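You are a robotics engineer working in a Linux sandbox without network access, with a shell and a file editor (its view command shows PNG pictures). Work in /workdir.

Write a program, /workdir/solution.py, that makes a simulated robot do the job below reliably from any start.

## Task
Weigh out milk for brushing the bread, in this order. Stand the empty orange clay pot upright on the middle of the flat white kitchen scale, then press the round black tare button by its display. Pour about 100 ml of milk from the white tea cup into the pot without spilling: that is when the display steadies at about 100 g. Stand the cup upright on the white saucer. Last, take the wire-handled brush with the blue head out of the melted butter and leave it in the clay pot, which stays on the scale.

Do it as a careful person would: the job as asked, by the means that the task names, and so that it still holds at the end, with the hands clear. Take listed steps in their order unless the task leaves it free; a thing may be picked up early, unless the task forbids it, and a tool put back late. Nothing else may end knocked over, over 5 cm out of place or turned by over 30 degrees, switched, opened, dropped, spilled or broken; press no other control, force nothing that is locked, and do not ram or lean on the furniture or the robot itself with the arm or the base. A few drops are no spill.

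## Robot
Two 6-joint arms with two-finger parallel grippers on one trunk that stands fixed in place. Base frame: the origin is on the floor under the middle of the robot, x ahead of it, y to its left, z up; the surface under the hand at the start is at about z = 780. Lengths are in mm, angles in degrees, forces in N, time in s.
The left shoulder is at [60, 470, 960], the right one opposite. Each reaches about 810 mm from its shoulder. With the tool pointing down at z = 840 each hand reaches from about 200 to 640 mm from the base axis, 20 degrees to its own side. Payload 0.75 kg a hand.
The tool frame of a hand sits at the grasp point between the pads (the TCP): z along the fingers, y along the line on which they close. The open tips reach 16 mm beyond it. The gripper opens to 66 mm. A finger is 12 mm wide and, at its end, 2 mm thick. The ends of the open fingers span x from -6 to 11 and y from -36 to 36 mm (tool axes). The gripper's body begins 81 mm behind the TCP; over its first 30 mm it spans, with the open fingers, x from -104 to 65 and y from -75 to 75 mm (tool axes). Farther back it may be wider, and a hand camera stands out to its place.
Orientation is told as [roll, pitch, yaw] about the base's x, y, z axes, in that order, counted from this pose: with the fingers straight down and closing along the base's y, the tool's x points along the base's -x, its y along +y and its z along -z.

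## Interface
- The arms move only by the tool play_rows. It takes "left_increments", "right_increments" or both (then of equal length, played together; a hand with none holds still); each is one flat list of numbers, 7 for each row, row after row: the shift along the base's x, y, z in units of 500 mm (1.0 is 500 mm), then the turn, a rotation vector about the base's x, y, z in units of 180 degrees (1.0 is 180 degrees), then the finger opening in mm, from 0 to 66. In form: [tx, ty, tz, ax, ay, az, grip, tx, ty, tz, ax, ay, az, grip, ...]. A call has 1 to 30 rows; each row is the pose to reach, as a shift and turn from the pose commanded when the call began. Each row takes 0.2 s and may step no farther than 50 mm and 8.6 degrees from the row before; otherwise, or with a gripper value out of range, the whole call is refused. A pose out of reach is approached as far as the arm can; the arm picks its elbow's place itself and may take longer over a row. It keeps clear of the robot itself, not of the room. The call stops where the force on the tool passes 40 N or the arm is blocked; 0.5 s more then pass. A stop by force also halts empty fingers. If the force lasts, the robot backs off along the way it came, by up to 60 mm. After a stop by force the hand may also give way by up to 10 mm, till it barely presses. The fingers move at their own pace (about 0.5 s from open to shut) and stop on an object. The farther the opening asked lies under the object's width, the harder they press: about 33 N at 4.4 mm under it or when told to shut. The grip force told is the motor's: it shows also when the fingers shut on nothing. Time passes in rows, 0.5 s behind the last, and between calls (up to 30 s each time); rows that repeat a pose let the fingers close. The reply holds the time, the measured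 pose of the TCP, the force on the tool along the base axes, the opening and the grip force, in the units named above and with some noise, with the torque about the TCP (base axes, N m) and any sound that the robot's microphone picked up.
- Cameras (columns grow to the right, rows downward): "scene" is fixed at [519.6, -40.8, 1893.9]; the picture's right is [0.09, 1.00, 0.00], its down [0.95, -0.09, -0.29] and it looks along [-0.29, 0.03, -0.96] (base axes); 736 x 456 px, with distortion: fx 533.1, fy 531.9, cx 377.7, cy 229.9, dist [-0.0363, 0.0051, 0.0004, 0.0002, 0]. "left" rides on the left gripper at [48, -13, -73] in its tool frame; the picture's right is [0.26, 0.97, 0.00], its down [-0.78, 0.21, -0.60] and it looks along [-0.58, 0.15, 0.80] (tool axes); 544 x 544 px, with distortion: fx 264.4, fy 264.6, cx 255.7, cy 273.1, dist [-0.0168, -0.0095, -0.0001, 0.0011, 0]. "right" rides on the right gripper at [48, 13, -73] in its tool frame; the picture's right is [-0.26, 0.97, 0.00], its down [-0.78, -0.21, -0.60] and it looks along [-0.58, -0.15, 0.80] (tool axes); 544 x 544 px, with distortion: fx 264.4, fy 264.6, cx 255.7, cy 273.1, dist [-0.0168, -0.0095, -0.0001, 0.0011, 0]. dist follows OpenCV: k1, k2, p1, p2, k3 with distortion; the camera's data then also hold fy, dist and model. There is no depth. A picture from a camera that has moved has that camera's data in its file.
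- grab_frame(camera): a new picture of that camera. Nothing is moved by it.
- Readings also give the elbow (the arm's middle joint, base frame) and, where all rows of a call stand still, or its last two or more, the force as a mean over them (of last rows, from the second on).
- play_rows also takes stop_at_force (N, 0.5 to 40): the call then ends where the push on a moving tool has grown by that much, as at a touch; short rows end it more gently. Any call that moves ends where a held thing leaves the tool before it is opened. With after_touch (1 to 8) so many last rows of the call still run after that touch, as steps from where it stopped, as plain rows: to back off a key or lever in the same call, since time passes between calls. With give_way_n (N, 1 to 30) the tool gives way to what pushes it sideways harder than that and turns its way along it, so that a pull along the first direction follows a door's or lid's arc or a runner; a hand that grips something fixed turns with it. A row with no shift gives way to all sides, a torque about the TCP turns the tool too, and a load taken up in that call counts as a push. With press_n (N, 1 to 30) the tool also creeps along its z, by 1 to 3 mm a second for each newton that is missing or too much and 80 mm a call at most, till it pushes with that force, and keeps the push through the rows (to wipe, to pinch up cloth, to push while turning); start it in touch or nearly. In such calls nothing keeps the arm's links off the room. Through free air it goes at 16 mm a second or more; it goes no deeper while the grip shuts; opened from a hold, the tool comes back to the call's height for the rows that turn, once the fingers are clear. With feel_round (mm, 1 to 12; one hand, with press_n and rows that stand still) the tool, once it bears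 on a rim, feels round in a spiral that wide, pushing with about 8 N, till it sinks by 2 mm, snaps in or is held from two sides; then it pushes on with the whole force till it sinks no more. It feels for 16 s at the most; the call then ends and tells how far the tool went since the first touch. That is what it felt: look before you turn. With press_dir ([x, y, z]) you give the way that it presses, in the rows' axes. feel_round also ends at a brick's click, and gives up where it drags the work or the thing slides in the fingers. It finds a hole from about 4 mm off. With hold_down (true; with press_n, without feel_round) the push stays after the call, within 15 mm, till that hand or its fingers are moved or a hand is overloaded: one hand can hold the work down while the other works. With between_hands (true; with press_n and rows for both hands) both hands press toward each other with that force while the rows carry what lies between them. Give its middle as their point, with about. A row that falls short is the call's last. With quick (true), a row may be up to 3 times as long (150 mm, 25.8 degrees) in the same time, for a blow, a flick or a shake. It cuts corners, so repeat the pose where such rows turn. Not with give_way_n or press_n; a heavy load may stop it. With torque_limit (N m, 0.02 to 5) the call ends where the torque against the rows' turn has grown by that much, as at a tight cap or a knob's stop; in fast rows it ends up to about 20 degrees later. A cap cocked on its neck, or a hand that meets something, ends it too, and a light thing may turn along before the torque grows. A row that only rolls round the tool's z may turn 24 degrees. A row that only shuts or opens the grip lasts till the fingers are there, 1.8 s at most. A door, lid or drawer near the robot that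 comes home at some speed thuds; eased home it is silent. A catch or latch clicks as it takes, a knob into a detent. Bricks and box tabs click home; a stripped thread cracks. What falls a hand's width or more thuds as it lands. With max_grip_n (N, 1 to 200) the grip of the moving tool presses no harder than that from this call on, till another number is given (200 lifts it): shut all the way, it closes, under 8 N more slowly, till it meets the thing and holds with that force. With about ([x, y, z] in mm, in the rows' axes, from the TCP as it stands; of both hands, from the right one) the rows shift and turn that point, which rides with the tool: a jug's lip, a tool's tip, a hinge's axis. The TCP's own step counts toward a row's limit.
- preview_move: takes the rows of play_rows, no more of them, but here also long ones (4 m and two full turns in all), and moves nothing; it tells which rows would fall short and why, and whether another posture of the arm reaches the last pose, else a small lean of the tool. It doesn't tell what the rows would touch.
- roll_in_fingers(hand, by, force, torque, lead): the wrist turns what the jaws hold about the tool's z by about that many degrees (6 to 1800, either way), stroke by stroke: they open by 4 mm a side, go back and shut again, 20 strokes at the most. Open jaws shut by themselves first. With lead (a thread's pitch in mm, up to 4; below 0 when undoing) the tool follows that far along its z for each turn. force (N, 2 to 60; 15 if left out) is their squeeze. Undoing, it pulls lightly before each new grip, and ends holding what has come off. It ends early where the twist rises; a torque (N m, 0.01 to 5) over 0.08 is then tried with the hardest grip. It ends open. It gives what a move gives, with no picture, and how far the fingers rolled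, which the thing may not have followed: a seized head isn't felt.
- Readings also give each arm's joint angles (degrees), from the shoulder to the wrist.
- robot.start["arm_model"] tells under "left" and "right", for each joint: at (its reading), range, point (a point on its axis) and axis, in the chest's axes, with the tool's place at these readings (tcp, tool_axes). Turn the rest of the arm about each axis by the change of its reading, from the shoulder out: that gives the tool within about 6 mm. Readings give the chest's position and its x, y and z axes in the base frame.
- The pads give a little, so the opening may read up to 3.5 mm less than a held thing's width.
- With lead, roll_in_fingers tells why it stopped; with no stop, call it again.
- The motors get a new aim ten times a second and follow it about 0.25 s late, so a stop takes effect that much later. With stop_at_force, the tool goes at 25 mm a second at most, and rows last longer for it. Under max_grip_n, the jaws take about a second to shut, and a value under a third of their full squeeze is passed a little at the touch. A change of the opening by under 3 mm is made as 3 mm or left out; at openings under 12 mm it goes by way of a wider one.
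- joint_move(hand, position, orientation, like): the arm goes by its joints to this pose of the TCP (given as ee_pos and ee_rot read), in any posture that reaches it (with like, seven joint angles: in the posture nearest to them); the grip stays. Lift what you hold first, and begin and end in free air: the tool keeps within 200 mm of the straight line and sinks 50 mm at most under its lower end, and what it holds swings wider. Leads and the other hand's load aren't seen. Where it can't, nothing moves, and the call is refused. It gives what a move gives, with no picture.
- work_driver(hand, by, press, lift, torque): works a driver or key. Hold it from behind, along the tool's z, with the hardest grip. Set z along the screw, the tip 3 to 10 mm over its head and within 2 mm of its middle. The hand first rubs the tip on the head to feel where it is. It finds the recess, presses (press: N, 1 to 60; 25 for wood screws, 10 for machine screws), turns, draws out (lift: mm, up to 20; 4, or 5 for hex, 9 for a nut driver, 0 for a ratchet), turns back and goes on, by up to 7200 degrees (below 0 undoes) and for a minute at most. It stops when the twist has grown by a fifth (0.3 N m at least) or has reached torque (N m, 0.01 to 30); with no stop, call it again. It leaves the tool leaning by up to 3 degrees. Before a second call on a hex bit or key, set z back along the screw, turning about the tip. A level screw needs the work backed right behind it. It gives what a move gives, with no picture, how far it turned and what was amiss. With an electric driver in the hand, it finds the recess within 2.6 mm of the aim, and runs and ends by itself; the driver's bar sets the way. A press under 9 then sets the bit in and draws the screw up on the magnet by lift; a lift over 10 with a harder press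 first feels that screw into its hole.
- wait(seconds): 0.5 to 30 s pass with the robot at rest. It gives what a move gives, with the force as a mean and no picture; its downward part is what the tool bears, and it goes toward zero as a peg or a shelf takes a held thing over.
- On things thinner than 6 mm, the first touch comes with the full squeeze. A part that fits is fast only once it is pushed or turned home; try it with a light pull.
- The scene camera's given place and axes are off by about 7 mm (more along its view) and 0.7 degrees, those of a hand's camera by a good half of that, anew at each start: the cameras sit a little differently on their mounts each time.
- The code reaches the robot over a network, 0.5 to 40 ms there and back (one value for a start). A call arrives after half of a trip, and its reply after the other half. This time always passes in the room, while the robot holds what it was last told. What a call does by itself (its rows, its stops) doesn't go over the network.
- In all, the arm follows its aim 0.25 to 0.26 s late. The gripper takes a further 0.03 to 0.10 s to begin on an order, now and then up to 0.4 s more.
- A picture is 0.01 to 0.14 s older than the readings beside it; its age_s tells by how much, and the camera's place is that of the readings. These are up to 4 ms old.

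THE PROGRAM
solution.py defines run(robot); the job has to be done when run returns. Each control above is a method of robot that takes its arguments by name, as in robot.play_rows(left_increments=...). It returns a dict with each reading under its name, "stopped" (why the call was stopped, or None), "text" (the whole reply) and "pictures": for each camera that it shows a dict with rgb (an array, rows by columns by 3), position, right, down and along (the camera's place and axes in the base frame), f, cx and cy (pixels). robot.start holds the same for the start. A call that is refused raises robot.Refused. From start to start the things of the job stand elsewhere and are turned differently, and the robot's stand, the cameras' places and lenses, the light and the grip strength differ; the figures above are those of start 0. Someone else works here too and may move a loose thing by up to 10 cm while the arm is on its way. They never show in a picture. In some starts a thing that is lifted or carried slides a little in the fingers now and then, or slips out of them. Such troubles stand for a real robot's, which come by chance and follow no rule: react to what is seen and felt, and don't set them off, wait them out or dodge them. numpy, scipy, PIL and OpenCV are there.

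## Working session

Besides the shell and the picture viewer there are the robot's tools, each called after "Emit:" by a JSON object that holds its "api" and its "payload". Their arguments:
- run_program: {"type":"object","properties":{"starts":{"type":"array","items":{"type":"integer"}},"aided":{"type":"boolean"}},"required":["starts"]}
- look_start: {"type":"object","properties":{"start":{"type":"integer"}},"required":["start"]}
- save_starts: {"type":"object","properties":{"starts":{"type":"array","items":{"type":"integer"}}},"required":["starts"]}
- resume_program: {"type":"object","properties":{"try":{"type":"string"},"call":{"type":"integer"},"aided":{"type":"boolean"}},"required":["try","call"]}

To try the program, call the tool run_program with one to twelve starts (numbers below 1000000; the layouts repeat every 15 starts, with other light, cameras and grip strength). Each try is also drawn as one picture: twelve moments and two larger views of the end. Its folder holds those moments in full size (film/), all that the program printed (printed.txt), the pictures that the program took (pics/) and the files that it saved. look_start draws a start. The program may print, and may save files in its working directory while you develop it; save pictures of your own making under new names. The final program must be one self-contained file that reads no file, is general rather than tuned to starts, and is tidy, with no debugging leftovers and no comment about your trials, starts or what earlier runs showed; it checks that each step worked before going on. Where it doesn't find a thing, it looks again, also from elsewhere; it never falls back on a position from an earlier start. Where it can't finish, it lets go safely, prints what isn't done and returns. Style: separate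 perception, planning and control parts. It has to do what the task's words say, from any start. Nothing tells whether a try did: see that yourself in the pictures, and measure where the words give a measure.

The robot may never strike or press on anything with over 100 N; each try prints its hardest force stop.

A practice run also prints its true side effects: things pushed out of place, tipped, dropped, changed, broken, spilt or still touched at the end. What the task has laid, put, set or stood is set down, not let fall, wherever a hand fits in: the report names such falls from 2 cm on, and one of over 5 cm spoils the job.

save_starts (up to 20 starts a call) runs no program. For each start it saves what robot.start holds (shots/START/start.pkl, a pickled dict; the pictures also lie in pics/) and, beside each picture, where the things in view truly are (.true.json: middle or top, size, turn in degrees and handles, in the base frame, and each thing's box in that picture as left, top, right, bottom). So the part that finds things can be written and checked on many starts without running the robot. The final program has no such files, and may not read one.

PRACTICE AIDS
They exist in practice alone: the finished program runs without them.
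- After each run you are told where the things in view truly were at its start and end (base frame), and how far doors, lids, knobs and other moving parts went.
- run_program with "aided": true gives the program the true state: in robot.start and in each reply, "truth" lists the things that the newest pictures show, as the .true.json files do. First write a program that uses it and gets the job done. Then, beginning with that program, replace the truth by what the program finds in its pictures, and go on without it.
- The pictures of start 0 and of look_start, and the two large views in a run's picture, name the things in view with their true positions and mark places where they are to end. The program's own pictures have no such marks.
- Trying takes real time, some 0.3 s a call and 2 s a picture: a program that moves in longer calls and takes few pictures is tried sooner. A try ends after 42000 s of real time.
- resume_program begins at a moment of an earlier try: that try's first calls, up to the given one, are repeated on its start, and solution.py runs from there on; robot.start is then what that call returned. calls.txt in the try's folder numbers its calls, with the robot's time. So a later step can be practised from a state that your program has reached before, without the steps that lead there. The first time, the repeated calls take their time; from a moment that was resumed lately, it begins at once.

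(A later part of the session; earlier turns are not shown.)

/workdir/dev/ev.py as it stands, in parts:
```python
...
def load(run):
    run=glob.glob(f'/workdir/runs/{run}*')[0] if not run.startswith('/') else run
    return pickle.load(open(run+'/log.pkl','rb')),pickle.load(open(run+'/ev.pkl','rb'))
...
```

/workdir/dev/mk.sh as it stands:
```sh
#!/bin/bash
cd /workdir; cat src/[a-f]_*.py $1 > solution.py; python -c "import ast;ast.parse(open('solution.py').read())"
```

Emit:
{"api": "resume_program", "payload": {"try": "035_start103", "call": 160, "aided": true}}

```text
start 103: the program ran to its end; ended at 324 s after 38 calls; force stops 0; side effects: none; picture: runs/039_start103/film.png
truly, at the start (base frame, mm): clay pot middle [302.0, 316.0, 812.0], turned -29.0 degrees; kitchen scale pan top [360.0, 68.0, 798.0], turned 0.0 degrees; kitchen scale tare button middle [415.0, -36.0, 799.0], slid to -0.0 (shut 0.0, open 2.0); tea cup middle [338.0, -147.0, 823.0], turned -89.0 degrees; saucer top [294.0, -381.0, 784.0], turned 44.0 degrees; basting brush middle [510.0, 300.0, 831.0], turned 44.0 degrees; kitchen scale middle [360.0, 50.0, 789.0], turned 0.0 degrees; bell pepper strip middle [504.0, 108.0, 811.0], turned 83.0 degrees; bell pepper strip middle [513.0, 86.0, 805.0], turned -47.0 degrees; melted butter bowl middle [480.0, 270.0, 802.0], turned -90.0 degrees; bell pepper strip middle [511.0, 113.0, 803.0], turned -111.0 degrees; bell pepper strip middle [518.0, 107.0, 805.0], turned 66.0 degrees; bell pepper strip middle [521.0, 96.0, 800.0], turned 109.0 degrees; bell pepper strip middle [512.0, 125.0, 808.0], turned 56.0 degrees; parsley sprig middle [548.0, 10.0, 794.0], turned -103.0 degrees; parsley sprig middle [555.0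, -7.0, 796.0], turned -53.0 degrees
truly, at the end (base frame, mm): clay pot middle [365.0, 67.0, 830.0], turned -23.0 degrees; kitchen scale pan top [360.0, 68.0, 798.0], turned 0.0 degrees; kitchen scale tare button middle [415.0, -36.0, 799.0], slid to -0.0 (shut 0.0, open 2.0); tea cup middle [309.0, -385.0, 827.0], turned -8.0 degrees; saucer top [294.0, -381.0, 784.0], turned 44.0 degrees; basting brush middle [390.0, 96.0, 851.0], turned 49.0 degrees; saucer middle [294.0, -381.0, 788.0], turned 44.0 degrees; melted butter bowl middle [480.0, 270.0, 802.0], turned -90.0 degrees
truly, parts that move: kitchen scale tare button slides from 0 (shut) to 2 (open) mm: -0 at the start, -0 to -0 on the way, -0 at the end
```

Emit:
{"api": "resume_program", "payload": {"try": "036_start103", "call": 188, "aided": true}}

```text
start 103: the program ran to its end; ended at 406 s after 51 calls; force stops 0; side effects: none; picture: runs/040_start103/film.png
truly, at the start (base frame, mm): clay pot middle [302.0, 316.0, 812.0], turned -29.0 degrees; kitchen scale pan top [360.0, 68.0, 798.0], turned 0.0 degrees; kitchen scale tare button middle [415.0, -36.0, 799.0], slid to -0.0 (shut 0.0, open 2.0); tea cup middle [338.0, -147.0, 823.0], turned -89.0 degrees; saucer top [294.0, -381.0, 784.0], turned 44.0 degrees; basting brush middle [510.0, 300.0, 831.0], turned 44.0 degrees; kitchen scale middle [360.0, 50.0, 789.0], turned 0.0 degrees; bell pepper strip middle [504.0, 108.0, 811.0], turned 83.0 degrees; bell pepper strip middle [513.0, 86.0, 805.0], turned -47.0 degrees; melted butter bowl middle [480.0, 270.0, 802.0], turned -90.0 degrees; bell pepper strip middle [511.0, 113.0, 803.0], turned -111.0 degrees; bell pepper strip middle [518.0, 107.0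, 805.0], turned 66.0 degrees; bell pepper strip middle [521.0, 96.0, 800.0], turned 109.0 degrees; bell pepper strip middle [512.0, 125.0, 808.0], turned 56.0 degrees; parsley sprig middle [548.0, 10.0, 794.0], turned -103.0 degrees; parsley sprig middle [555.0, -7.0, 796.0], turned -53.0 degrees
truly, at the end (base frame, mm): clay pot middle [368.0, 67.0, 830.0], turned -25.0 degrees; kitchen scale pan top [360.0, 68.0, 798.0], turned 0.0 degrees; kitchen scale tare button middle [415.0, -36.0, 799.0], slid to -0.0 (shut 0.0, open 2.0); tea cup middle [309.0, -385.0, 827.0], turned -8.0 degrees; saucer top [294.0, -381.0, 784.0], turned 44.0 degrees; basting brush middle [404.0, 47.0, 852.0], turned -31.0 degrees; saucer middle [294.0, -381.0, 788.0], turned 44.0 degrees; melted butter bowl middle [479.0, 271.0, 802.0], turned -91.0 degrees
truly, parts that move: kitchen scale tare button slides from 0 (shut) to 2 (open) mm: -0 at the start, -0 to -0 on the way, -0 at the end
```

```bash
cd /workdir && cut -c1-150 runs/040*/dev.txt | tail -28; cd dev; python - <<'E'
from ev import *
L,E=load('040')
last=None
for i,(n,k,d) in enumerate(L):
    for t in d.get('truth',[]) or []:
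        if t['name']=='clay pot' and (t['centre'],t['yaw'])!=last: last=(t['centre'],t['yaw']); print(i,last)
for i in range(30,46):
    n,k,d=L[i]
    if n=='play_rows': print(i,d['left_ee_pos'],d['left_ee_rot'],d['left_force'],d['left_grip_width'])
E
```

```text
#3 t323 search brush None  0.0s
#5 t326 search brush err [9.6 -3.9 12.4] lean 13.2/13  6.2s
#7 t334 search brush err [5.9 -0.8 17.0] lean 13.5/13  6.0s
#8 t334 choose the brush margin 23 cost 10.1
#9 t342 set_grip left 44.0 -> 44.3
#11 t345 track brush err [4.3 1.9 18.3] lean 15.0/13  0.3s
#13 t347 track brush err [4.2 2.6 17.2] lean 14.4/13  0.3s
#14 t349 set_grip left 28.0 -> 28.3
#17 t355 land z 798.4 F [-8.6, 7.5, 8.5] true None
#18 t357 set_grip left 0.0 -> 8.6
#19 t357 slide brush true [0.0 0.0 0.0] seen [0.3 3.6 0.8 -0.2 -0.4 1.4] w 8.6 err [6.0 0.5 17.2] lean 14.4/13 z 784
#21 t359 slide brush true [0.5 -0.3 -0.2] seen [0.3 3.6 0.8 -0.2 -0.4 1.4] w 8.6 err [4.0 3.6 15.7] lean 13.3/12 z 794
#21 t359 choose the pot margin 18 cost 0.9
#23 t362 slide brush true [-0.5 0.3 0.7] seen [0.3 3.6 0.8 -0.2 -0.4 1.4] w 8.6 err [3.2 3.1 16.5] lean 13.4/12 z 882
#25 t365 slide brush true [-1.3 0.2 0.5] seen [0.3 3.6 0.8 -0.2 -0.4 1.4] w 8.6 err [2.5 2.7 16.3] lean 13.4/12 z 895
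#27 t369 slide brush true [-2.7 -3.5 -2.8] seen [0.3 3.6 0.8 -0.2 -0.4 1.4] w 8.6 err [2.7 3.6 1.8] lean 20.8/22 z 914
#29 t372 slide brush true [-3.1 -7.3 -2.7] seen [0.3 3.6 0.8 -0.2 -0.4 1.4] w 8.6 err [4.6 6.9 3.1] lean 36.1/38 z 910
#30 t372 track pot None  0.1s
#30 t372 choose the pot margin 18 cost 0.2
#32 t376 slide brush true [-3.1 -7.3 -2.3] seen [0.3 3.6 0.8 -0.2 -0.4 1.4] w 8.6 err [4.5 6.4 2.7] lean 36.2/37 z 912
#33 t376 track pot err [11.7 8.2 -2.9] lean 1.7/0  0.0s
#33 t376 choose the pot margin 17 cost 0.4
#35 t380 slide brush true [-2.5 -7.4 -3.3] seen [0.3 3.6 0.8 -0.2 -0.4 1.4] w 8.6 err [5.5 6.7 2.9] lean 36.3/38 z 897
#37 t382 slide brush true [-2.9 -7.4 -3.7] seen [0.3 3.6 0.8 -0.2 -0.4 1.4] w 8.6 err [5.7 6.8 2.3] lean 35.7/37 z 894
#43 t391 slide brush true [-1.4 -8.8 -3.5] seen [0.3 3.6 0.8 -0.2 -0.4 1.4] w 8.6 err [7.0 7.5 3.6] lean 36.6/38 z 843
#45 t395 set_grip left 28.0 -> 28.5
#49 t401 search pot err [4.1 -0.0 -0.5] lean 1.1/0  0.1s
#50 t401 search brush err [6.9 -1.2 -4.5] lean 32.2/38  0.1s
0 ([365.0, 67.0, 830.0], -23.0)
44 ([368.0, 67.0, 830.0], -25.0)
31 [351.6, 173.2, 931.7] [5.0, -43.5, -27.5] [5.5, -12.9, -3.9] 8.6
34 [390.7, 85.9, 917.4] [4.7, -43.6, -27.2] [-6.7, 14.2, -1.2] 8.6
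36 [401.7, 59.0, 913.1] [5.9, -43.0, -27.8] [-7.3, 15.7, 0.5] 8.6
38 [402.1, 57.7, 876.5] [5.1, -44.0, -27.6] [1.1, -4.2, 5.8] 8.6
39 [401.2, 60.4, 870.7] [5.6, -43.1, -27.8] [0.8, -0.3, 4.1] 8.6
40 [402.0, 61.3, 870.5] [6.2, -43.2, -28.1] [-5.4, 8.8, 3.1] 8.6
41 [401.3, 60.2, 869.7] [5.2, -42.9, -27.2] [-6.4, 6.3, -2.2] 8.6
42 [403.1, 58.7, 864.2] [5.2, -43.9, -27.4] [0.3, -1.2, 6.2] 8.6
44 [402.3, 59.5, 850.2] [5.9, -43.4, -28.2] [1.8, 0.8, 4.1] 8.6
45 [401.2, 60.0, 848.9] [5.6, -43.0, -27.8] [-0.4, -0.4, 3.1] 28.5
```

View /workdir/runs/040_start103/film.png

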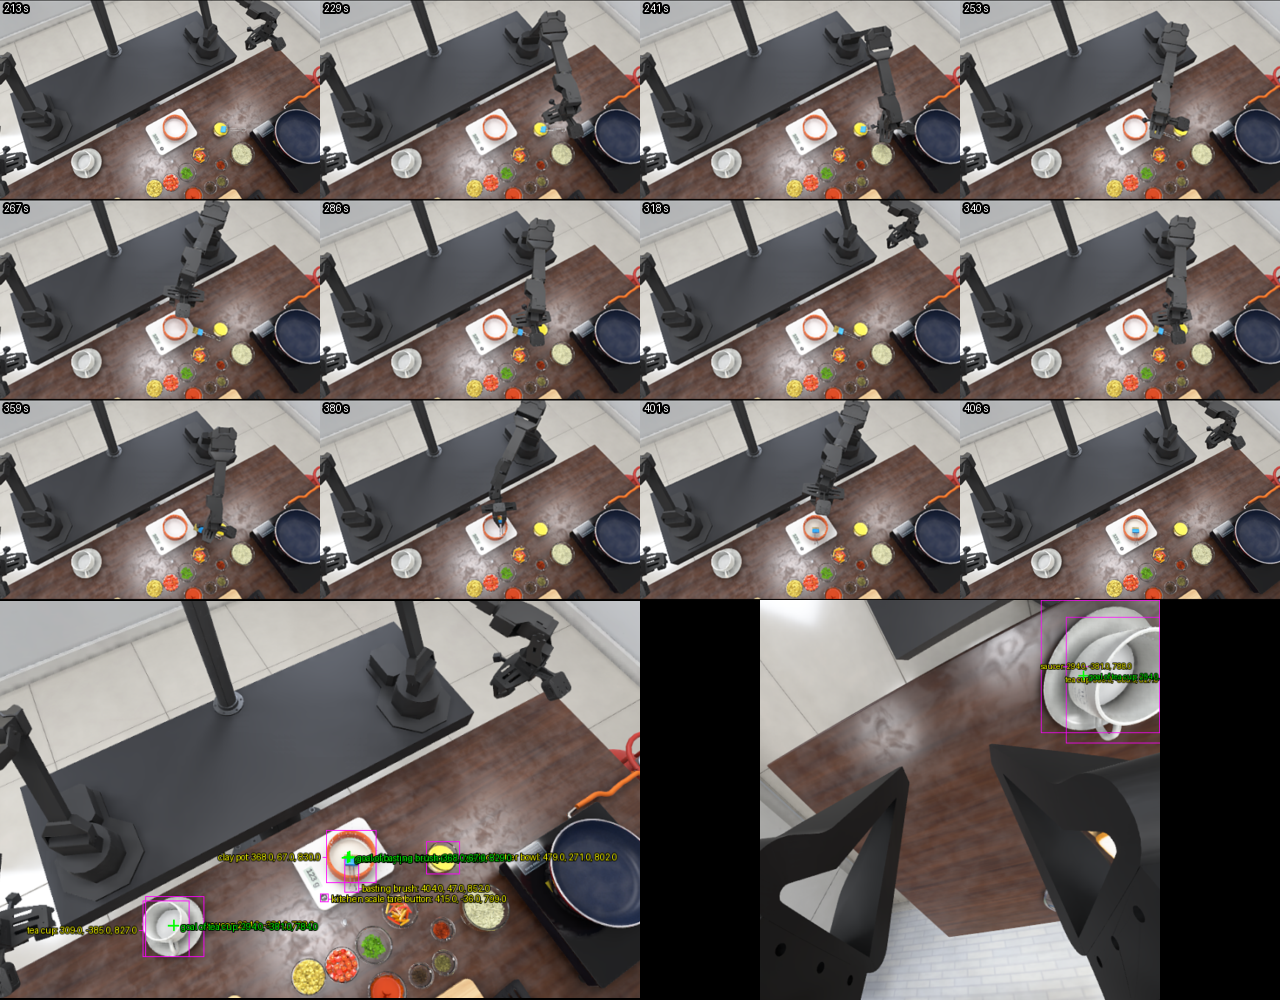

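```bash
cd /workdir && dev/mk.sh dev/tail.py && cat dev/sm.py
```

```text
# one-line summaries of runs
from ev import *
import re
def cupaxis(T): c=T['tea cup']; return np.r_[c['centre'][:2],c['centre'][2]+41.5]-17.7*heading(c['yaw'])
for pat in sys.argv[1:]:
  for run in sorted(glob.glob('/workdir/runs/'+pat),key=lambda r:(r.split('/')[-1][:3],int(r.split('start')[-1].split('_')[0]))):
    d=open(run+'/dev.txt').read().split('\n')
    reads=[(m.group(1),m.group(2)) for l in d if (m:=re.search(r'read (\S+)  cup tilt \S+ read tilt (\S+)',l))]
    nones=[l.split()[0]+l.split()[2][:1]+':'+l.split()[3] for l in d if ' None ' in l and (' search ' in l or ' track ' in l)]
    sl=[(l.split()[3],np.array(re.search(r'true \[(.*?)\]',l).group(1).split(),float)) for l in d if ' slide ' in l]
    big={n:round(max(np.hypot(v[0],v[2]) for m,v in sl if m==n)) for n in dict(sl)}
    ho=[(l.split()[3],np.array(re.search(r'\[(.*?)\]',l).group(1).split(),float)) for l in d if ' hold ' in l and '[' in l]
    big=big or {n:round(max(np.hypot(v[0],v[2]) for m,v in ho if m==n)) for n in dict(ho)}
    tch=[re.sub(r".* land ","",l)[:75].replace("array","") for l in d if " land " in l]
    odd=[l[:90] for l in d if 'TEXT' in l and 'as much as was asked' not in l and 'click' not in l]
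    print(run.split('/')[-1],'reads',' '.join(w+('@'+t.split('.')[0] if t!='None' else '') for w,t in reads),'| None',nones,'| slide',big,'| touch',*tch,*odd)
```

Emit:
{"api": "run_program", "payload": {"starts": [112,113,114,115,116,117,118,119,120,121,122,123], "aided": true}}

```text
start 112: the program ran to its end; ended at 284 s after 178 calls; force stops 0; side effects: none; picture: runs/041_start112/film.png
truly, at the start (base frame, mm): clay pot middle [276.0, 179.0, 812.0], turned -151.0 degrees; kitchen scale pan top [360.0, -32.0, 798.0], turned 0.0 degrees; kitchen scale tare button middle [415.0, -136.0, 799.0], slid to -0.0 (shut 0.0, open 2.0); tea cup middle [307.0, -257.0, 823.0], turned 13.0 degrees; saucer top [380.0, -444.0, 784.0], turned -136.0 degrees; basting brush middle [509.0, 200.0, 831.0], turned 44.0 degrees; melted butter bowl middle [480.0, 170.0, 802.0], turned -90.0 degrees; kitchen scale middle [360.0, -50.0, 789.0], turned 0.0 degrees; bell pepper strip middle [512.0, 25.0, 808.0], turned 56.0 degrees; bell pepper strip middle [504.0, 8.0, 811.0], turned 83.0 degrees; bell pepper strip middle [518.0, 7.0, 805.0], turned 66.0 degrees; bell pepper strip middle [532.0, 12.0, 809.0], turned -106.0 degrees; bell pepper strip middle [539.0, 25.0, 804.0], turned -176.0 degrees; bell pepper strip middle [513.0, -14.0, 805.0], turned -47.0 degrees; bell pepper strip middle [537.0, 1.0, 804.0], turned -173.0 degrees; bell pepper bowl middle [535.0, 4.0, 799.0], turned -90.0 degrees
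truly, at the end (base frame, mm): clay pot middle [357.0, -39.0, 830.0], turned -150.0 degrees; kitchen scale pan top [360.0, -32.0, 798.0], turned 0.0 degrees; kitchen scale tare button middle [415.0, -136.0, 799.0], slid to -0.0 (shut 0.0, open 2.0); tea cup middle [398.0, -439.0, 827.0], turned 29.0 degrees; saucer top [380.0, -444.0, 784.0], turned -136.0 degrees; basting brush middle [396.0, -28.0, 852.0], turned 15.0 degrees; saucer middle [380.0, -444.0, 788.0], turned -136.0 degrees; bread slice middle [626.0, -426.0, 813.0]
truly, parts that move: kitchen scale tare button slides from 0 (shut) to 2 (open) mm: -0 at the start, -0 to 1.9 on the way, -0 at the end
The display steadied at 102 g.

start 113: the program ran to its end; ended at 312 s after 193 calls; force stops 0; side effects: none; picture: runs/041_start113/film.png
truly, at the start (base frame, mm): clay pot middle [346.0, 249.0, 812.0], turned -59.0 degrees; kitchen scale pan top [410.0, 18.0, 798.0], turned 0.0 degrees; kitchen scale tare button middle [465.0, -86.0, 799.0], slid to -0.0 (shut 0.0, open 2.0); tea cup middle [384.0, -179.0, 823.0], turned 170.0 degrees; saucer top [408.0, -448.0, 784.0], turned -58.0 degrees; basting brush middle [559.0, 250.0, 831.0], turned 44.0 degrees; kitchen scale middle [410.0, 0.0, 789.0], turned 0.0 degrees; melted butter bowl middle [530.0, 220.0, 802.0], turned -90.0 degrees; bell pepper strip middle [554.0, 58.0, 811.0], turned 83.0 degrees; bell pepper strip middle [562.0, 75.0, 808.0], turned 56.0 degrees; bell pepper strip middle [568.0, 57.0, 805.0], turned 66.0 degrees; bell pepper strip middle [582.0, 62.0, 809.0], turned -106.0 degrees; parsley sprig middle [605.0, -57.0, 796.0], turned -53.0 degrees; bell pepper strip middle [589.0, 75.0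, 804.0], turned -176.0 degrees; parsley sprig middle [605.0, -37.0, 793.0], turned -105.0 degrees; parsley sprig middle [617.0, -49.0, 802.0], turned -27.0 degrees
truly, at the end (base frame, mm): clay pot middle [410.0, 13.0, 830.0], turned -63.0 degrees; kitchen scale pan top [410.0, 18.0, 798.0], turned 0.0 degrees; kitchen scale tare button middle [465.0, -86.0, 799.0], slid to -0.0 (shut 0.0, open 2.0); tea cup middle [426.0, -444.0, 827.0], turned 24.0 degrees; saucer top [408.0, -448.0, 784.0], turned -58.0 degrees; basting brush middle [443.0, 26.0, 850.0], turned 7.0 degrees; saucer middle [408.0, -448.0, 788.0], turned -58.0 degrees
truly, parts that move: kitchen scale tare button slides from 0 (shut) to 2 (open) mm: -0 at the start, -0 to 1.9 on the way, -0 at the end
The display steadied at 104 g.

start 114: the program ran to its end; ended at 230 s after 136 calls; force stops 0; side effects: tea cup tipped; spilled 148 ml or g; something was spilt; picture: runs/041_start114/film.png
truly, at the start (base frame, mm): clay pot middle [343.0, 259.0, 812.0], turned -110.0 degrees; kitchen scale pan top [410.0, -32.0, 798.0], turned 0.0 degrees; kitchen scale tare button middle [465.0, -136.0, 799.0], slid to -0.0 (shut 0.0, open 2.0); tea cup middle [371.0, -226.0, 823.0], turned -12.0 degrees; saucer top [348.0, -450.0, 784.0], turned -138.0 degrees; basting brush middle [559.0, 200.0, 831.0], turned 44.0 degrees; kitchen scale middle [410.0, -50.0, 789.0], turned 0.0 degrees; melted butter bowl middle [530.0, 170.0, 802.0], turned -90.0 degrees; bell pepper strip middle [554.0, 8.0, 811.0], turned 83.0 degrees; bell pepper strip middle [562.0, 25.0, 808.0], turned 56.0 degrees; bell pepper strip middle [563.0, -14.0, 805.0], turned -47.0 degrees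; bell pepper strip middle [568.0, 8.0, 805.0], turned 66.0 degrees; bell pepper strip middle [582.0, 12.0, 809.0], turned -106.0 degrees; bell pepper strip middle [589.0, 25.0, 804.0], turned -176.0 degrees; bell pepper strip middle [586.0, -8.0, 801.0], turned 20.0 degrees; bell pepper strip middle [587.0, 1.0, 804.0], turned -173.0 degrees
truly, at the end (base frame, mm): clay pot middle [417.0, -32.0, 830.0], turned -107.0 degrees; kitchen scale pan top [410.0, -32.0, 798.0], turned 0.0 degrees; kitchen scale tare button middle [465.0, -136.0, 799.0], slid to -0.0 (shut 0.0, open 2.0); tea cup middle [308.0, -268.0, 813.0], turned 114.0 degrees; saucer top [348.0, -450.0, 784.0], turned -137.0 degrees; basting brush middle [559.0, 200.0, 831.0], turned 44.0 degrees; saucer middle [348.0, -450.0, 788.0], turned -137.0 degrees
truly, parts that move: kitchen scale tare button slides from 0 (shut) to 2 (open) mm: -0 at the start, -0 to 1.9 on the way, -0 at the end
Trying again: the cup slid far in the fingers.
Stopped: the cup isn't found. Not done: pouring the milk, standing the cup on the saucer, leaving the brush in the pot.

start 115: the program ran to its end; ended at 283 s after 173 calls; force stops 0; side effects: none; picture: runs/041_start115/film.png
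truly, at the start (base frame, mm): clay pot middle [262.0, 251.0, 812.0], turned 54.0 degrees; kitchen scale pan top [360.0, 18.0, 798.0], turned 0.0 degrees; kitchen scale tare button middle [415.0, -86.0, 799.0], slid to -0.0 (shut 0.0, open 2.0); tea cup middle [372.0, -198.0, 823.0], turned -76.0 degrees; saucer top [309.0, -394.0, 784.0], turned -84.0 degrees; basting brush middle [509.0, 250.0, 831.0], turned 44.0 degrees; kitchen scale middle [360.0, 0.0, 789.0], turned 0.0 degrees; bell pepper strip middle [504.0, 58.0, 811.0], turned 83.0 degrees; bell pepper strip middle [513.0, 36.0, 805.0], turned -47.0 degrees; bell pepper strip middle [511.0, 63.0, 803.0], turned -111.0 degrees; bell pepper strip middle [518.0, 58.0, 805.0], turned 66.0 degrees; bell pepper strip middle [512.0, 75.0, 808.0], turned 56.0 degrees; bell pepper strip middle [521.0, 46.0, 800.0], turned 109.0 degrees; parsley sprig middle [548.0, -40.0, 794.0], turned -103.0 degrees; bell pepper strip middle [532.0, 62.0, 809.0], turned -106.0 degrees; bell pepper strip middle [536.0, 42.0, 801.0], turned 20.0 degrees
truly, at the end (base frame, mm): clay pot middle [359.0, 15.0, 830.0], turned 58.0 degrees; kitchen scale pan top [360.0, 18.0, 798.0], turned 0.0 degrees; kitchen scale tare button middle [415.0, -86.0, 799.0], slid to -0.0 (shut 0.0, open 2.0); tea cup middle [321.0, -391.0, 827.0], turned 12.0 degrees; saucer top [309.0, -394.0, 784.0], turned -84.0 degrees; basting brush middle [373.0, 49.0, 850.0], turned 68.0 degrees; saucer middle [309.0, -394.0, 788.0], turned -84.0 degrees
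truly, parts that move: kitchen scale tare button slides from 0 (shut) to 2 (open) mm: -0 at the start, -0 to 1.2 on the way, -0 at the end
The display steadied at 99 g.

start 116: the program ran to its end; ended at 331 s after 207 calls; force stops 0; side effects: tea cup tipped; spilled 131 ml or g; something was spilt; picture: runs/041_start116/film.png
truly, at the start (base frame, mm): clay pot middle [340.0, 267.0, 812.0], turned 155.0 degrees; kitchen scale pan top [360.0, -32.0, 798.0], turned 0.0 degrees; kitchen scale tare button middle [415.0, -136.0, 799.0], slid to -0.0 (shut 0.0, open 2.0); tea cup middle [396.0, -247.0, 823.0], turned -13.0 degrees; saucer top [360.0, -489.0, 784.0], turned -80.0 degrees; basting brush middle [509.0, 200.0, 831.0], turned 44.0 degrees; kitchen scale middle [360.0, -50.0, 789.0], turned 0.0 degrees; bell pepper strip middle [504.0, 8.0, 811.0], turned 83.0 degrees; bell pepper strip middle [513.0, -14.0, 805.0], turned -47.0 degrees; bell pepper strip middle [511.0, 13.0, 803.0], turned -111.0 degrees; bell pepper strip middle [518.0, 7.0, 805.0], turned 66.0 degrees; bell pepper strip middle [512.0, 25.0, 808.0], turned 56.0 degrees; bell pepper strip middle [521.0, -4.0, 800.0], turned 109.0 degrees; melted butter bowl middle [480.0, 170.0, 802.0], turned -90.0 degrees; bell pepper strip middle [532.0, 12.0, 809.0], turned -106.0 degrees; bell pepper strip middle [536.0, -8.0, 801.0], turned 20.0 degrees
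truly, at the end (base frame, mm): clay pot middle [359.0, -39.0, 830.0], turned 154.0 degrees; kitchen scale pan top [360.0, -32.0, 798.0], turned 0.0 degrees; kitchen scale tare button middle [415.0, -136.0, 799.0], slid to -0.0 (shut 0.0, open 2.0); tea cup middle [433.0, -320.0, 813.0], turned 20.0 degrees; saucer top [360.0, -489.0, 784.0], turned -80.0 degrees; basting brush middle [509.0, 200.0, 831.0], turned 44.0 degrees; saucer middle [360.0, -489.0, 788.0], turned -80.0 degrees
truly, parts that move: kitchen scale tare button slides from 0 (shut) to 2 (open) mm: -0 at the start, -0 to 1.2 on the way, -0 at the end
Trying again: the cup slid far in the fingers.
Trying again: the display or the pot isn't seen.
Stopped: the cup isn't found. Not done: pouring the milk, standing the cup on the saucer, leaving the brush in the pot.

start 117: the program ran to its end; ended at 302 s after 186 calls; force stops 0; side effects: none; picture: runs/041_start117/film.png
truly, at the start (base frame, mm): clay pot middle [276.0, 223.0, 812.0], turned 47.0 degrees; kitchen scale pan top [360.0, -32.0, 798.0], turned 0.0 degrees; kitchen scale tare button middle [415.0, -136.0, 799.0], slid to -0.0 (shut 0.0, open 2.0); tea cup middle [274.0, -255.0, 823.0], turned -119.0 degrees; saucer top [353.0, -517.0, 784.0], turned -46.0 degrees; basting brush middle [509.0, 200.0, 831.0], turned 44.0 degrees; kitchen scale middle [360.0, -50.0, 789.0], turned 0.0 degrees; bell pepper strip middle [513.0, -14.0, 805.0], turned -47.0 degrees; bell pepper strip middle [504.0, 8.0, 811.0], turned 83.0 degrees; parsley sprig middle [548.0, -90.0, 794.0], turned -103.0 degrees; parsley sprig middle [555.0, -107.0, 796.0], turned -53.0 degrees; bell pepper strip middle [521.0,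 -4.0, 800.0], turned 109.0 degrees; bell pepper strip middle [518.0, 7.0, 805.0], turned 66.0 degrees; parsley sprig middle [567.0, -99.0, 802.0], turned -27.0 degrees; parsley sprig middle [555.0, -87.0, 793.0], turned -105.0 degrees; melted butter bowl middle [480.0, 170.0, 802.0], turned -90.0 degrees
truly, at the end (base frame, mm): clay pot middle [361.0, -38.0, 830.0], turned 51.0 degrees; kitchen scale pan top [360.0, -32.0, 798.0], turned 0.0 degrees; kitchen scale tare button middle [415.0, -136.0, 799.0], slid to -0.0 (shut 0.0, open 2.0); tea cup middle [371.0, -509.0, 827.0], turned 46.0 degrees; saucer top [353.0, -517.0, 784.0], turned -46.0 degrees; basting brush middle [369.0, 0.0, 851.0], turned 78.0 degrees; saucer middle [353.0, -517.0, 788.0], turned -46.0 degrees; bread slice middle [626.0, -426.0, 813.0]
truly, parts that move: kitchen scale tare button slides from 0 (shut) to 2 (open) mm: -0 at the start, -0 to 2 on the way, -0 at the end
The display steadied at 100 g.

start 118: the program ran to its end; ended at 315 s after 195 calls; force stops 0; side effects: none; picture: runs/041_start118/film.png
truly, at the start (base frame, mm): clay pot middle [302.0, 316.0, 812.0], turned -29.0 degrees; kitchen scale pan top [360.0, 68.0, 798.0], turned 0.0 degrees; kitchen scale tare button middle [415.0, -36.0, 799.0], slid to -0.0 (shut 0.0, open 2.0); tea cup middle [338.0, -147.0, 823.0], turned -89.0 degrees; saucer top [294.0, -381.0, 784.0], turned 44.0 degrees; basting brush middle [510.0, 300.0, 831.0], turned 44.0 degrees; kitchen scale middle [360.0, 50.0, 789.0], turned 0.0 degrees; bell pepper strip middle [504.0, 108.0, 811.0], turned 83.0 degrees; bell pepper strip middle [513.0, 86.0, 805.0], turned -47.0 degrees; bell pepper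 strip middle [511.0, 113.0, 803.0], turned -111.0 degrees; bell pepper strip middle [518.0, 107.0, 805.0], turned 66.0 degrees; bell pepper strip middle [512.0, 125.0, 808.0], turned 56.0 degrees; bell pepper strip middle [521.0, 96.0, 800.0], turned 109.0 degrees; bell pepper strip middle [532.0, 112.0, 809.0], turned -106.0 degrees; parsley sprig middle [548.0, 10.0, 794.0], turned -103.0 degrees; bell pepper strip middle [536.0, 92.0, 801.0], turned 20.0 degrees
truly, at the end (base frame, mm): clay pot middle [359.0, 62.0, 830.0], turned -24.0 degrees; kitchen scale pan top [360.0, 68.0, 798.0], turned 0.0 degrees; kitchen scale tare button middle [415.0, -36.0, 799.0], slid to -0.0 (shut 0.0, open 2.0); tea cup middle [309.0, -384.0, 827.0], turned -8.0 degrees; saucer top [294.0, -381.0, 784.0], turned 44.0 degrees; basting brush middle [388.0, 88.0, 851.0], turned 39.0 degrees; saucer middle [294.0, -381.0, 788.0], turned 44.0 degrees; melted butter bowl middle [480.0, 270.0, 802.0], turned -90.0 degrees
truly, parts that move: kitchen scale tare button slides from 0 (shut) to 2 (open) mm: -0 at the start, -0 to 1.8 on the way, -0 at the end
The display steadied at 98 g.

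start 119: the program ran to its end; ended at 266 s after 165 calls; force stops 0; side effects: none; picture: runs/041_start119/film.png
truly, at the start (base frame, mm): clay pot middle [274.0, 259.0, 812.0], turned 119.0 degrees; kitchen scale pan top [360.0, 68.0, 798.0], turned 0.0 degrees; kitchen scale tare button middle [415.0, -36.0, 799.0], slid to -0.0 (shut 0.0, open 2.0); tea cup middle [355.0, -136.0, 823.0], turned 91.0 degrees; saucer top [341.0, -367.0, 784.0], turned 22.0 degrees; basting brush middle [510.0, 300.0, 831.0], turned 44.0 degrees; kitchen scale middle [360.0, 50.0, 789.0], turned 0.0 degrees; melted butter bowl middle [480.0, 270.0, 802.0], turned -90.0 degrees; bell pepper strip middle [513.0, 86.0, 805.0], turned -47.0 degrees; bell pepper strip middle [521.0, 96.0, 800.0], turned 109.0 degrees; bell pepper strip middle [537.0, 101.0, 804.0], turned -173.0 degrees; bell pepper strip middle [548.0, 104.0, 809.0], turned -63.0 degrees; bell pepper bowl middle [535.0, 104.0, 799.0], turned -90.0 degrees; bell pepper strip middle [536.0, 92.0, 801.0], turned 20.0 degrees; bell pepper strip middle [554.0, 92.0, 802.0], turned -120.0 degrees; bell pepper strip middle [547.0, 80.0, 802.0], turned 28.0 degrees
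truly, at the end (base frame, mm): clay pot middle [360.0, 61.0, 830.0], turned 119.0 degrees; kitchen scale pan top [360.0, 68.0, 798.0], turned 0.0 degrees; kitchen scale tare button middle [415.0, -36.0, 799.0], slid to -0.0 (shut 0.0, open 2.0); tea cup middle [355.0, -370.0, 827.0], turned 18.0 degrees; saucer top [341.0, -367.0, 784.0], turned 22.0 degrees; basting brush middle [389.0, 88.0, 851.0], turned 41.0 degrees; saucer middle [341.0, -367.0, 788.0], turned 22.0 degrees; melted butter bowl middle [480.0, 270.0, 802.0], turned -90.0 degrees
truly, parts that move: kitchen scale tare button slides from 0 (shut) to 2 (open) mm: -0 at the start, -0 to 1.9 on the way, -0 at the end
The display steadied at 100 g.

start 120: the program ran to its end; ended at 337 s after 203 calls; force stops 0; side effects: none; picture: runs/041_start120/film.png
truly, at the start (base frame, mm): clay pot middle [272.0, 298.0, 812.0], turned -71.0 degrees; kitchen scale pan top [360.0, 18.0, 798.0], turned 0.0 degrees; kitchen scale tare button middle [415.0, -86.0, 799.0], slid to -0.0 (shut 0.0, open 2.0); tea cup middle [322.0, -221.0, 823.0], turned -83.0 degrees; saucer top [377.0, -440.0, 784.0], turned 20.0 degrees; basting brush middle [509.0, 250.0, 831.0], turned 44.0 degrees; kitchen scale middle [360.0, 0.0, 789.0], turned 0.0 degrees; bell pepper strip middle [504.0, 58.0, 811.0], turned 83.0 degrees; bell pepper strip middle [513.0, 36.0, 805.0], turned -47.0 degrees; bell pepper strip middle [511.0, 63.0, 803.0], turned -111.0 degrees; bell pepper strip middle [518.0, 58.0, 805.0], turned 66.0 degrees; bell pepper strip middle [512.0, 75.0, 808.0], turned 56.0 degrees; bell pepper strip middle [521.0, 46.0, 800.0], turned 109.0 degrees; parsley sprig middle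 [548.0, -40.0, 794.0], turned -103.0 degrees; bell pepper strip middle [532.0, 62.0, 809.0], turned -106.0 degrees; parsley sprig middle [555.0, -56.0, 796.0], turned -53.0 degrees
truly, at the end (base frame, mm): clay pot middle [356.0, 13.0, 830.0], turned -73.0 degrees; kitchen scale pan top [360.0, 18.0, 798.0], turned 0.0 degrees; kitchen scale tare button middle [415.0, -86.0, 799.0], slid to -0.0 (shut 0.0, open 2.0); tea cup middle [396.0, -438.0, 827.0], turned 5.0 degrees; saucer top [377.0, -440.0, 784.0], turned 20.0 degrees; basting brush middle [369.0, 51.0, 852.0], turned 68.0 degrees; saucer middle [377.0, -440.0, 788.0], turned 20.0 degrees
truly, parts that move: kitchen scale tare button slides from 0 (shut) to 2 (open) mm: -0 at the start, -0 to 2 on the way, -0 at the end
Trying again: the cup slid far in the fingers.
The display steadied at 99 g.

start 121: the program ran to its end; ended at 292 s after 174 calls; force stops 0; side effects: none; picture: runs/041_start121/film.png
truly, at the start (base frame, mm): clay pot middle [261.0, 225.0, 812.0], turned -33.0 degrees; kitchen scale pan top [360.0, 18.0, 798.0], turned 0.0 degrees; kitchen scale tare button middle [415.0, -86.0, 799.0], slid to -0.0 (shut 0.0, open 2.0); tea cup middle [385.0, -204.0, 823.0], turned -106.0 degrees; saucer top [268.0, -375.0, 784.0], turned 179.0 degrees; basting brush middle [509.0, 250.0, 831.0], turned 44.0 degrees; kitchen scale middle [360.0, 0.0, 789.0], turned 0.0 degrees; melted butter bowl middle [480.0, 220.0, 802.0], turned -90.0 degrees; bell pepper strip middle [513.0, 36.0, 805.0], turned -47.0 degrees; bell pepper strip middle [521.0, 46.0, 800.0], turned 109.0 degrees; bell pepper strip middle [536.0, 42.0, 801.0], turned 20.0 degrees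; bell pepper strip middle [537.0, 51.0, 804.0], turned -173.0 degrees; parsley sprig middle [555.0, -57.0, 796.0], turned -53.0 degrees; bell pepper strip middle [547.0, 30.0, 802.0], turned 28.0 degrees; bell pepper bowl middle [535.0, 54.0, 799.0], turned -90.0 degrees; parsley sprig middle [555.0, -37.0, 793.0], turned -105.0 degrees
truly, at the end (base frame, mm): clay pot middle [362.0, 13.0, 830.0], turned -34.0 degrees; kitchen scale pan top [360.0, 18.0, 798.0], turned 0.0 degrees; kitchen scale tare button middle [415.0, -86.0, 799.0], slid to -0.0 (shut 0.0, open 2.0); tea cup middle [285.0, -381.0, 827.0], turned -16.0 degrees; saucer top [268.0, -375.0, 784.0], turned 179.0 degrees; basting brush middle [355.0, 52.0, 852.0], turned 100.0 degrees; saucer middle [268.0, -375.0, 788.0], turned 179.0 degrees
truly, parts that move: kitchen scale tare button slides from 0 (shut) to 2 (open) mm: -0 at the start, -0 to 0.5 on the way, -0 at the end
The display steadied at 96 g.

start 122: the program ran to its end; ended at 274 s after 173 calls; force stops 0; side effects: none; picture: runs/041_start122/film.png
truly, at the start (base frame, mm): clay pot middle [299.0, 198.0, 812.0], turned 174.0 degrees; kitchen scale pan top [360.0, 18.0, 798.0], turned 0.0 degrees; kitchen scale tare button middle [415.0, -86.0, 799.0], slid to -0.0 (shut 0.0, open 2.0); tea cup middle [351.0, -190.0, 823.0], turned 150.0 degrees; saucer top [393.0, -371.0, 784.0], turned 108.0 degrees; basting brush middle [509.0, 250.0, 831.0], turned 44.0 degrees; kitchen scale middle [360.0, 0.0, 789.0], turned 0.0 degrees; melted butter bowl middle [480.0, 220.0, 802.0], turned -90.0 degrees; bell pepper strip middle [512.0, 75.0, 808.0], turned 56.0 degrees; bell pepper strip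 middle [504.0, 58.0, 811.0], turned 83.0 degrees; bell pepper strip middle [511.0, 63.0, 803.0], turned -111.0 degrees; bell pepper strip middle [518.0, 58.0, 805.0], turned 66.0 degrees; bell pepper strip middle [532.0, 62.0, 809.0], turned -106.0 degrees; bell pepper strip middle [539.0, 75.0, 804.0], turned -176.0 degrees; bell pepper strip middle [513.0, 36.0, 805.0], turned -47.0 degrees; bell pepper strip middle [521.0, 46.0, 800.0], turned 109.0 degrees
truly, at the end (base frame, mm): clay pot middle [363.0, 11.0, 830.0], turned 177.0 degrees; kitchen scale pan top [360.0, 18.0, 798.0], turned 0.0 degrees; kitchen scale tare button middle [415.0, -86.0, 799.0], slid to -0.0 (shut 0.0, open 2.0); tea cup middle [408.0, -361.0, 827.0], turned 32.0 degrees; saucer top [393.0, -371.0, 784.0], turned 108.0 degrees; basting brush middle [377.0, 46.0, 851.0], turned 69.0 degrees; saucer middle [393.0, -371.0, 788.0], turned 108.0 degrees
truly, parts that move: kitchen scale tare button slides from 0 (shut) to 2 (open) mm: -0 at the start, -0 to 1.3 on the way, -0 at the end
The display steadied at 101 g.

start 123: the program ran to its end; ended at 281 s after 173 calls; force stops 0; side effects: none; picture: runs/041_start123/film.png
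truly, at the start (base frame, mm): clay pot middle [300.0, 185.0, 812.0], turned 29.0 degrees; kitchen scale pan top [360.0, -32.0, 798.0], turned 0.0 degrees; kitchen scale tare button middle [415.0, -136.0, 799.0], slid to -0.0 (shut 0.0, open 2.0); tea cup middle [279.0, -240.0, 823.0], turned -174.0 degrees; saucer top [383.0, -470.0, 784.0], turned 91.0 degrees; basting brush middle [509.0, 200.0, 831.0], turned 44.0 degrees; kitchen scale middle [360.0, -50.0, 789.0], turned 0.0 degrees; bell pepper strip middle [513.0, -14.0, 805.0], turned -47.0 degrees; bell pepper strip middle [504.0, 8.0, 811.0], turned 83.0 degrees; melted butter bowl middle [480.0, 170.0, 802.0], turned -90.0 degrees; parsley sprig middle [548.0, -90.0, 794.0], turned -103.0 degrees; parsley sprig middle [555.0, -107.0, 796.0], turned -53.0 degrees; bell pepper strip middle [521.0, -4.0, 800.0], turned 109.0 degrees; bell pepper strip middle [511.0, 13.0, 803.0], turned -111.0 degrees; bell pepper strip middle [518.0, 7.0, 805.0], turned 66.0 degrees; parsley sprig middle [567.0, -99.0, 802.0], turned -27.0 degrees
truly, at the end (base frame, mm): clay pot middle [365.0, -34.0, 830.0], turned 19.0 degrees; kitchen scale pan top [360.0, -32.0, 798.0], turned 0.0 degrees; kitchen scale tare button middle [415.0, -136.0, 799.0], slid to -0.0 (shut 0.0, open 2.0); tea cup middle [402.0, -466.0, 827.0], turned 20.0 degrees; saucer top [383.0, -470.0, 784.0], turned 91.0 degrees; basting brush middle [377.0, 3.0, 851.0], turned 69.0 degrees; saucer middle [383.0, -470.0, 788.0], turned 91.0 degrees; bread slice middle [626.0, -426.0, 813.0]
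truly, parts that move: kitchen scale tare button slides from 0 (shut) to 2 (open) mm: -0 at the start, -0 to 2 on the way, -0 at the end
The display steadied at 100 g.
```

```bash
cd /workdir && for s in 114; do n=$(grep -n "search cup" runs/041_start$s/dev.txt | sed -n 2p | cut -d: -f1); tail -n +$n runs/041_start$s/dev.txt | cut -c1-190 | head -32; done
```

```text
#70 t120 search cup err [4.8 -1.9 1.8] lean 0.3/0  0.3s
#70 t120 choose the cup margin 34 cost 0.0
#71 t121 set_grip right 44.0 -> 44.0
#73 t124 track cup err [4.8 -0.2 4.2] lean 0.4/0  0.1s
#75 t126 track cup err [4.5 -0.3 4.1] lean 0.5/0  0.1s
#77 t130 set_grip right 0.0 -> 4.3
#78 t130 slide cup true [0.0 0.0 0.0] seen [1.1 -0.8 -1.4 0.1 1.3 -0.5] w 4.3 err [4.5 0.7 4.1] lean 0.5/0 z 864
#80 t132 slide cup true [0.2 -0.4 2.3] seen [1.1 -0.8 -1.4 0.1 1.3 -0.5] w 4.0 err [4.0 2.3 7.7] lean 2.9/5 z 872
#80 t132 choose the pot margin 12 cost 1.5
#82 t135 slide cup true [0.9 -0.2 2.8] seen [1.1 -0.8 -1.4 0.1 1.3 -0.5] w 4.0 err [4.4 1.7 8.3] lean 2.8/5 z 958
#84 t139 slide cup true [1.5 1.1 1.7] seen [1.1 -0.8 -1.4 0.1 1.3 -0.5] w 4.0 err [3.5 1.4 7.2] lean 2.5/2 z 966
#86 t143 slide cup true [1.9 1.4 1.8] seen [1.1 -0.8 -1.4 0.1 1.3 -0.5] w 4.0 err [1.3 1.9 6.8] lean 1.1/3 z 960
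#88 t145 slide cup true [1.5 1.8 0.7] seen [1.1 -0.8 -1.4 0.1 1.3 -0.5] w 4.0 err [0.5 1.7 5.6] lean 0.6/4 z 962
#90 t149 slide cup true [2.4 -1.8 -0.1] seen [9.3 -1.1 33.4 -1.0 -5.6 -0.3] w 4.0 err [-9.1 -12.2 -4.0] lean 23.1/26 z 970
#95 t160 track scale's display err [-2.5 1.5 -0.2] lean 1.1/0  0.1s
#95 t160 track pot err [1.9 1.2 -0.7] lean 0.9/0  0.1s
#96 t160 read 0  cup tilt 20 read tilt 24.0
#98 t162 read 0  cup tilt 20 read tilt 24.0
#99 t162 slide cup true [2.9 -0.1 0.2] seen [9.3 -1.1 33.4 -1.0 -5.6 -0.3] w 4.0 err [-3.2 0.2 -34.8] lean 24.0/20 z 1008
#101 t168 slide cup true [3.4 0.1 -0.5] seen [19.9 -0.9 42.5 -1.7 6.7 0.2] w 4.0 err [-2.7 0.8 -35.2] lean 24.1/20 z 1010
#103 t172 slide cup true [2.3 1.4 0.9] seen [10.7 -0.3 48.6 -2.3 3.0 0.1] w 4.0 err [-3.4 -6.6 -43.0] lean 0.8/10 z 1016
#105 t175 slide cup true [3.1 0.4 3.5] seen [10.7 -0.3 48.6 -2.3 3.0 0.1] w 4.0 err [1.8 3.8 -42.8] lean 3.1/10 z 1018
#107 t179 slide cup true [2.8 -0.3 3.9] seen [10.7 -0.3 48.6 -2.3 3.0 0.1] w 4.0 err [3.9 2.2 -42.4] lean 1.7/8 z 1016
#109 t181 slide cup true [2.6 -0.9 4.1] seen [9.3 -1.0 50.1 -5.3 -1.7 -0.1] w 4.0 err [4.3 2.0 -41.9] lean 0.1/7 z 1012
#115 t190 slide cup true [1.0 0.2 2.5] seen [10.2 -0.3 48.8 -4.3 -9.5 -0.3] w 4.0 err [3.4 -0.1 -43.5] lean 1.0/8 z 924
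#116 t193 land z 873.8 F [1.5, 2.0, 3.3] true (array([356.8, -221.0, 915.5]), 8)
#117 t195 set_grip right 44.0 -> 44.0
#121 t204 track scale's display err [2.1 2.1 3.9] lean 3.1/0  0.1s
#121 t204 track pot err [2.9 2.7 -1.0] lean 0.5/0  0.1s
#123 t207 search cup None  0.5s
#125 t211 search cup None  0.3s
#127 t213 search cup err [31.9 -178.7 56.7] lean 0.0/87  0.3s
```

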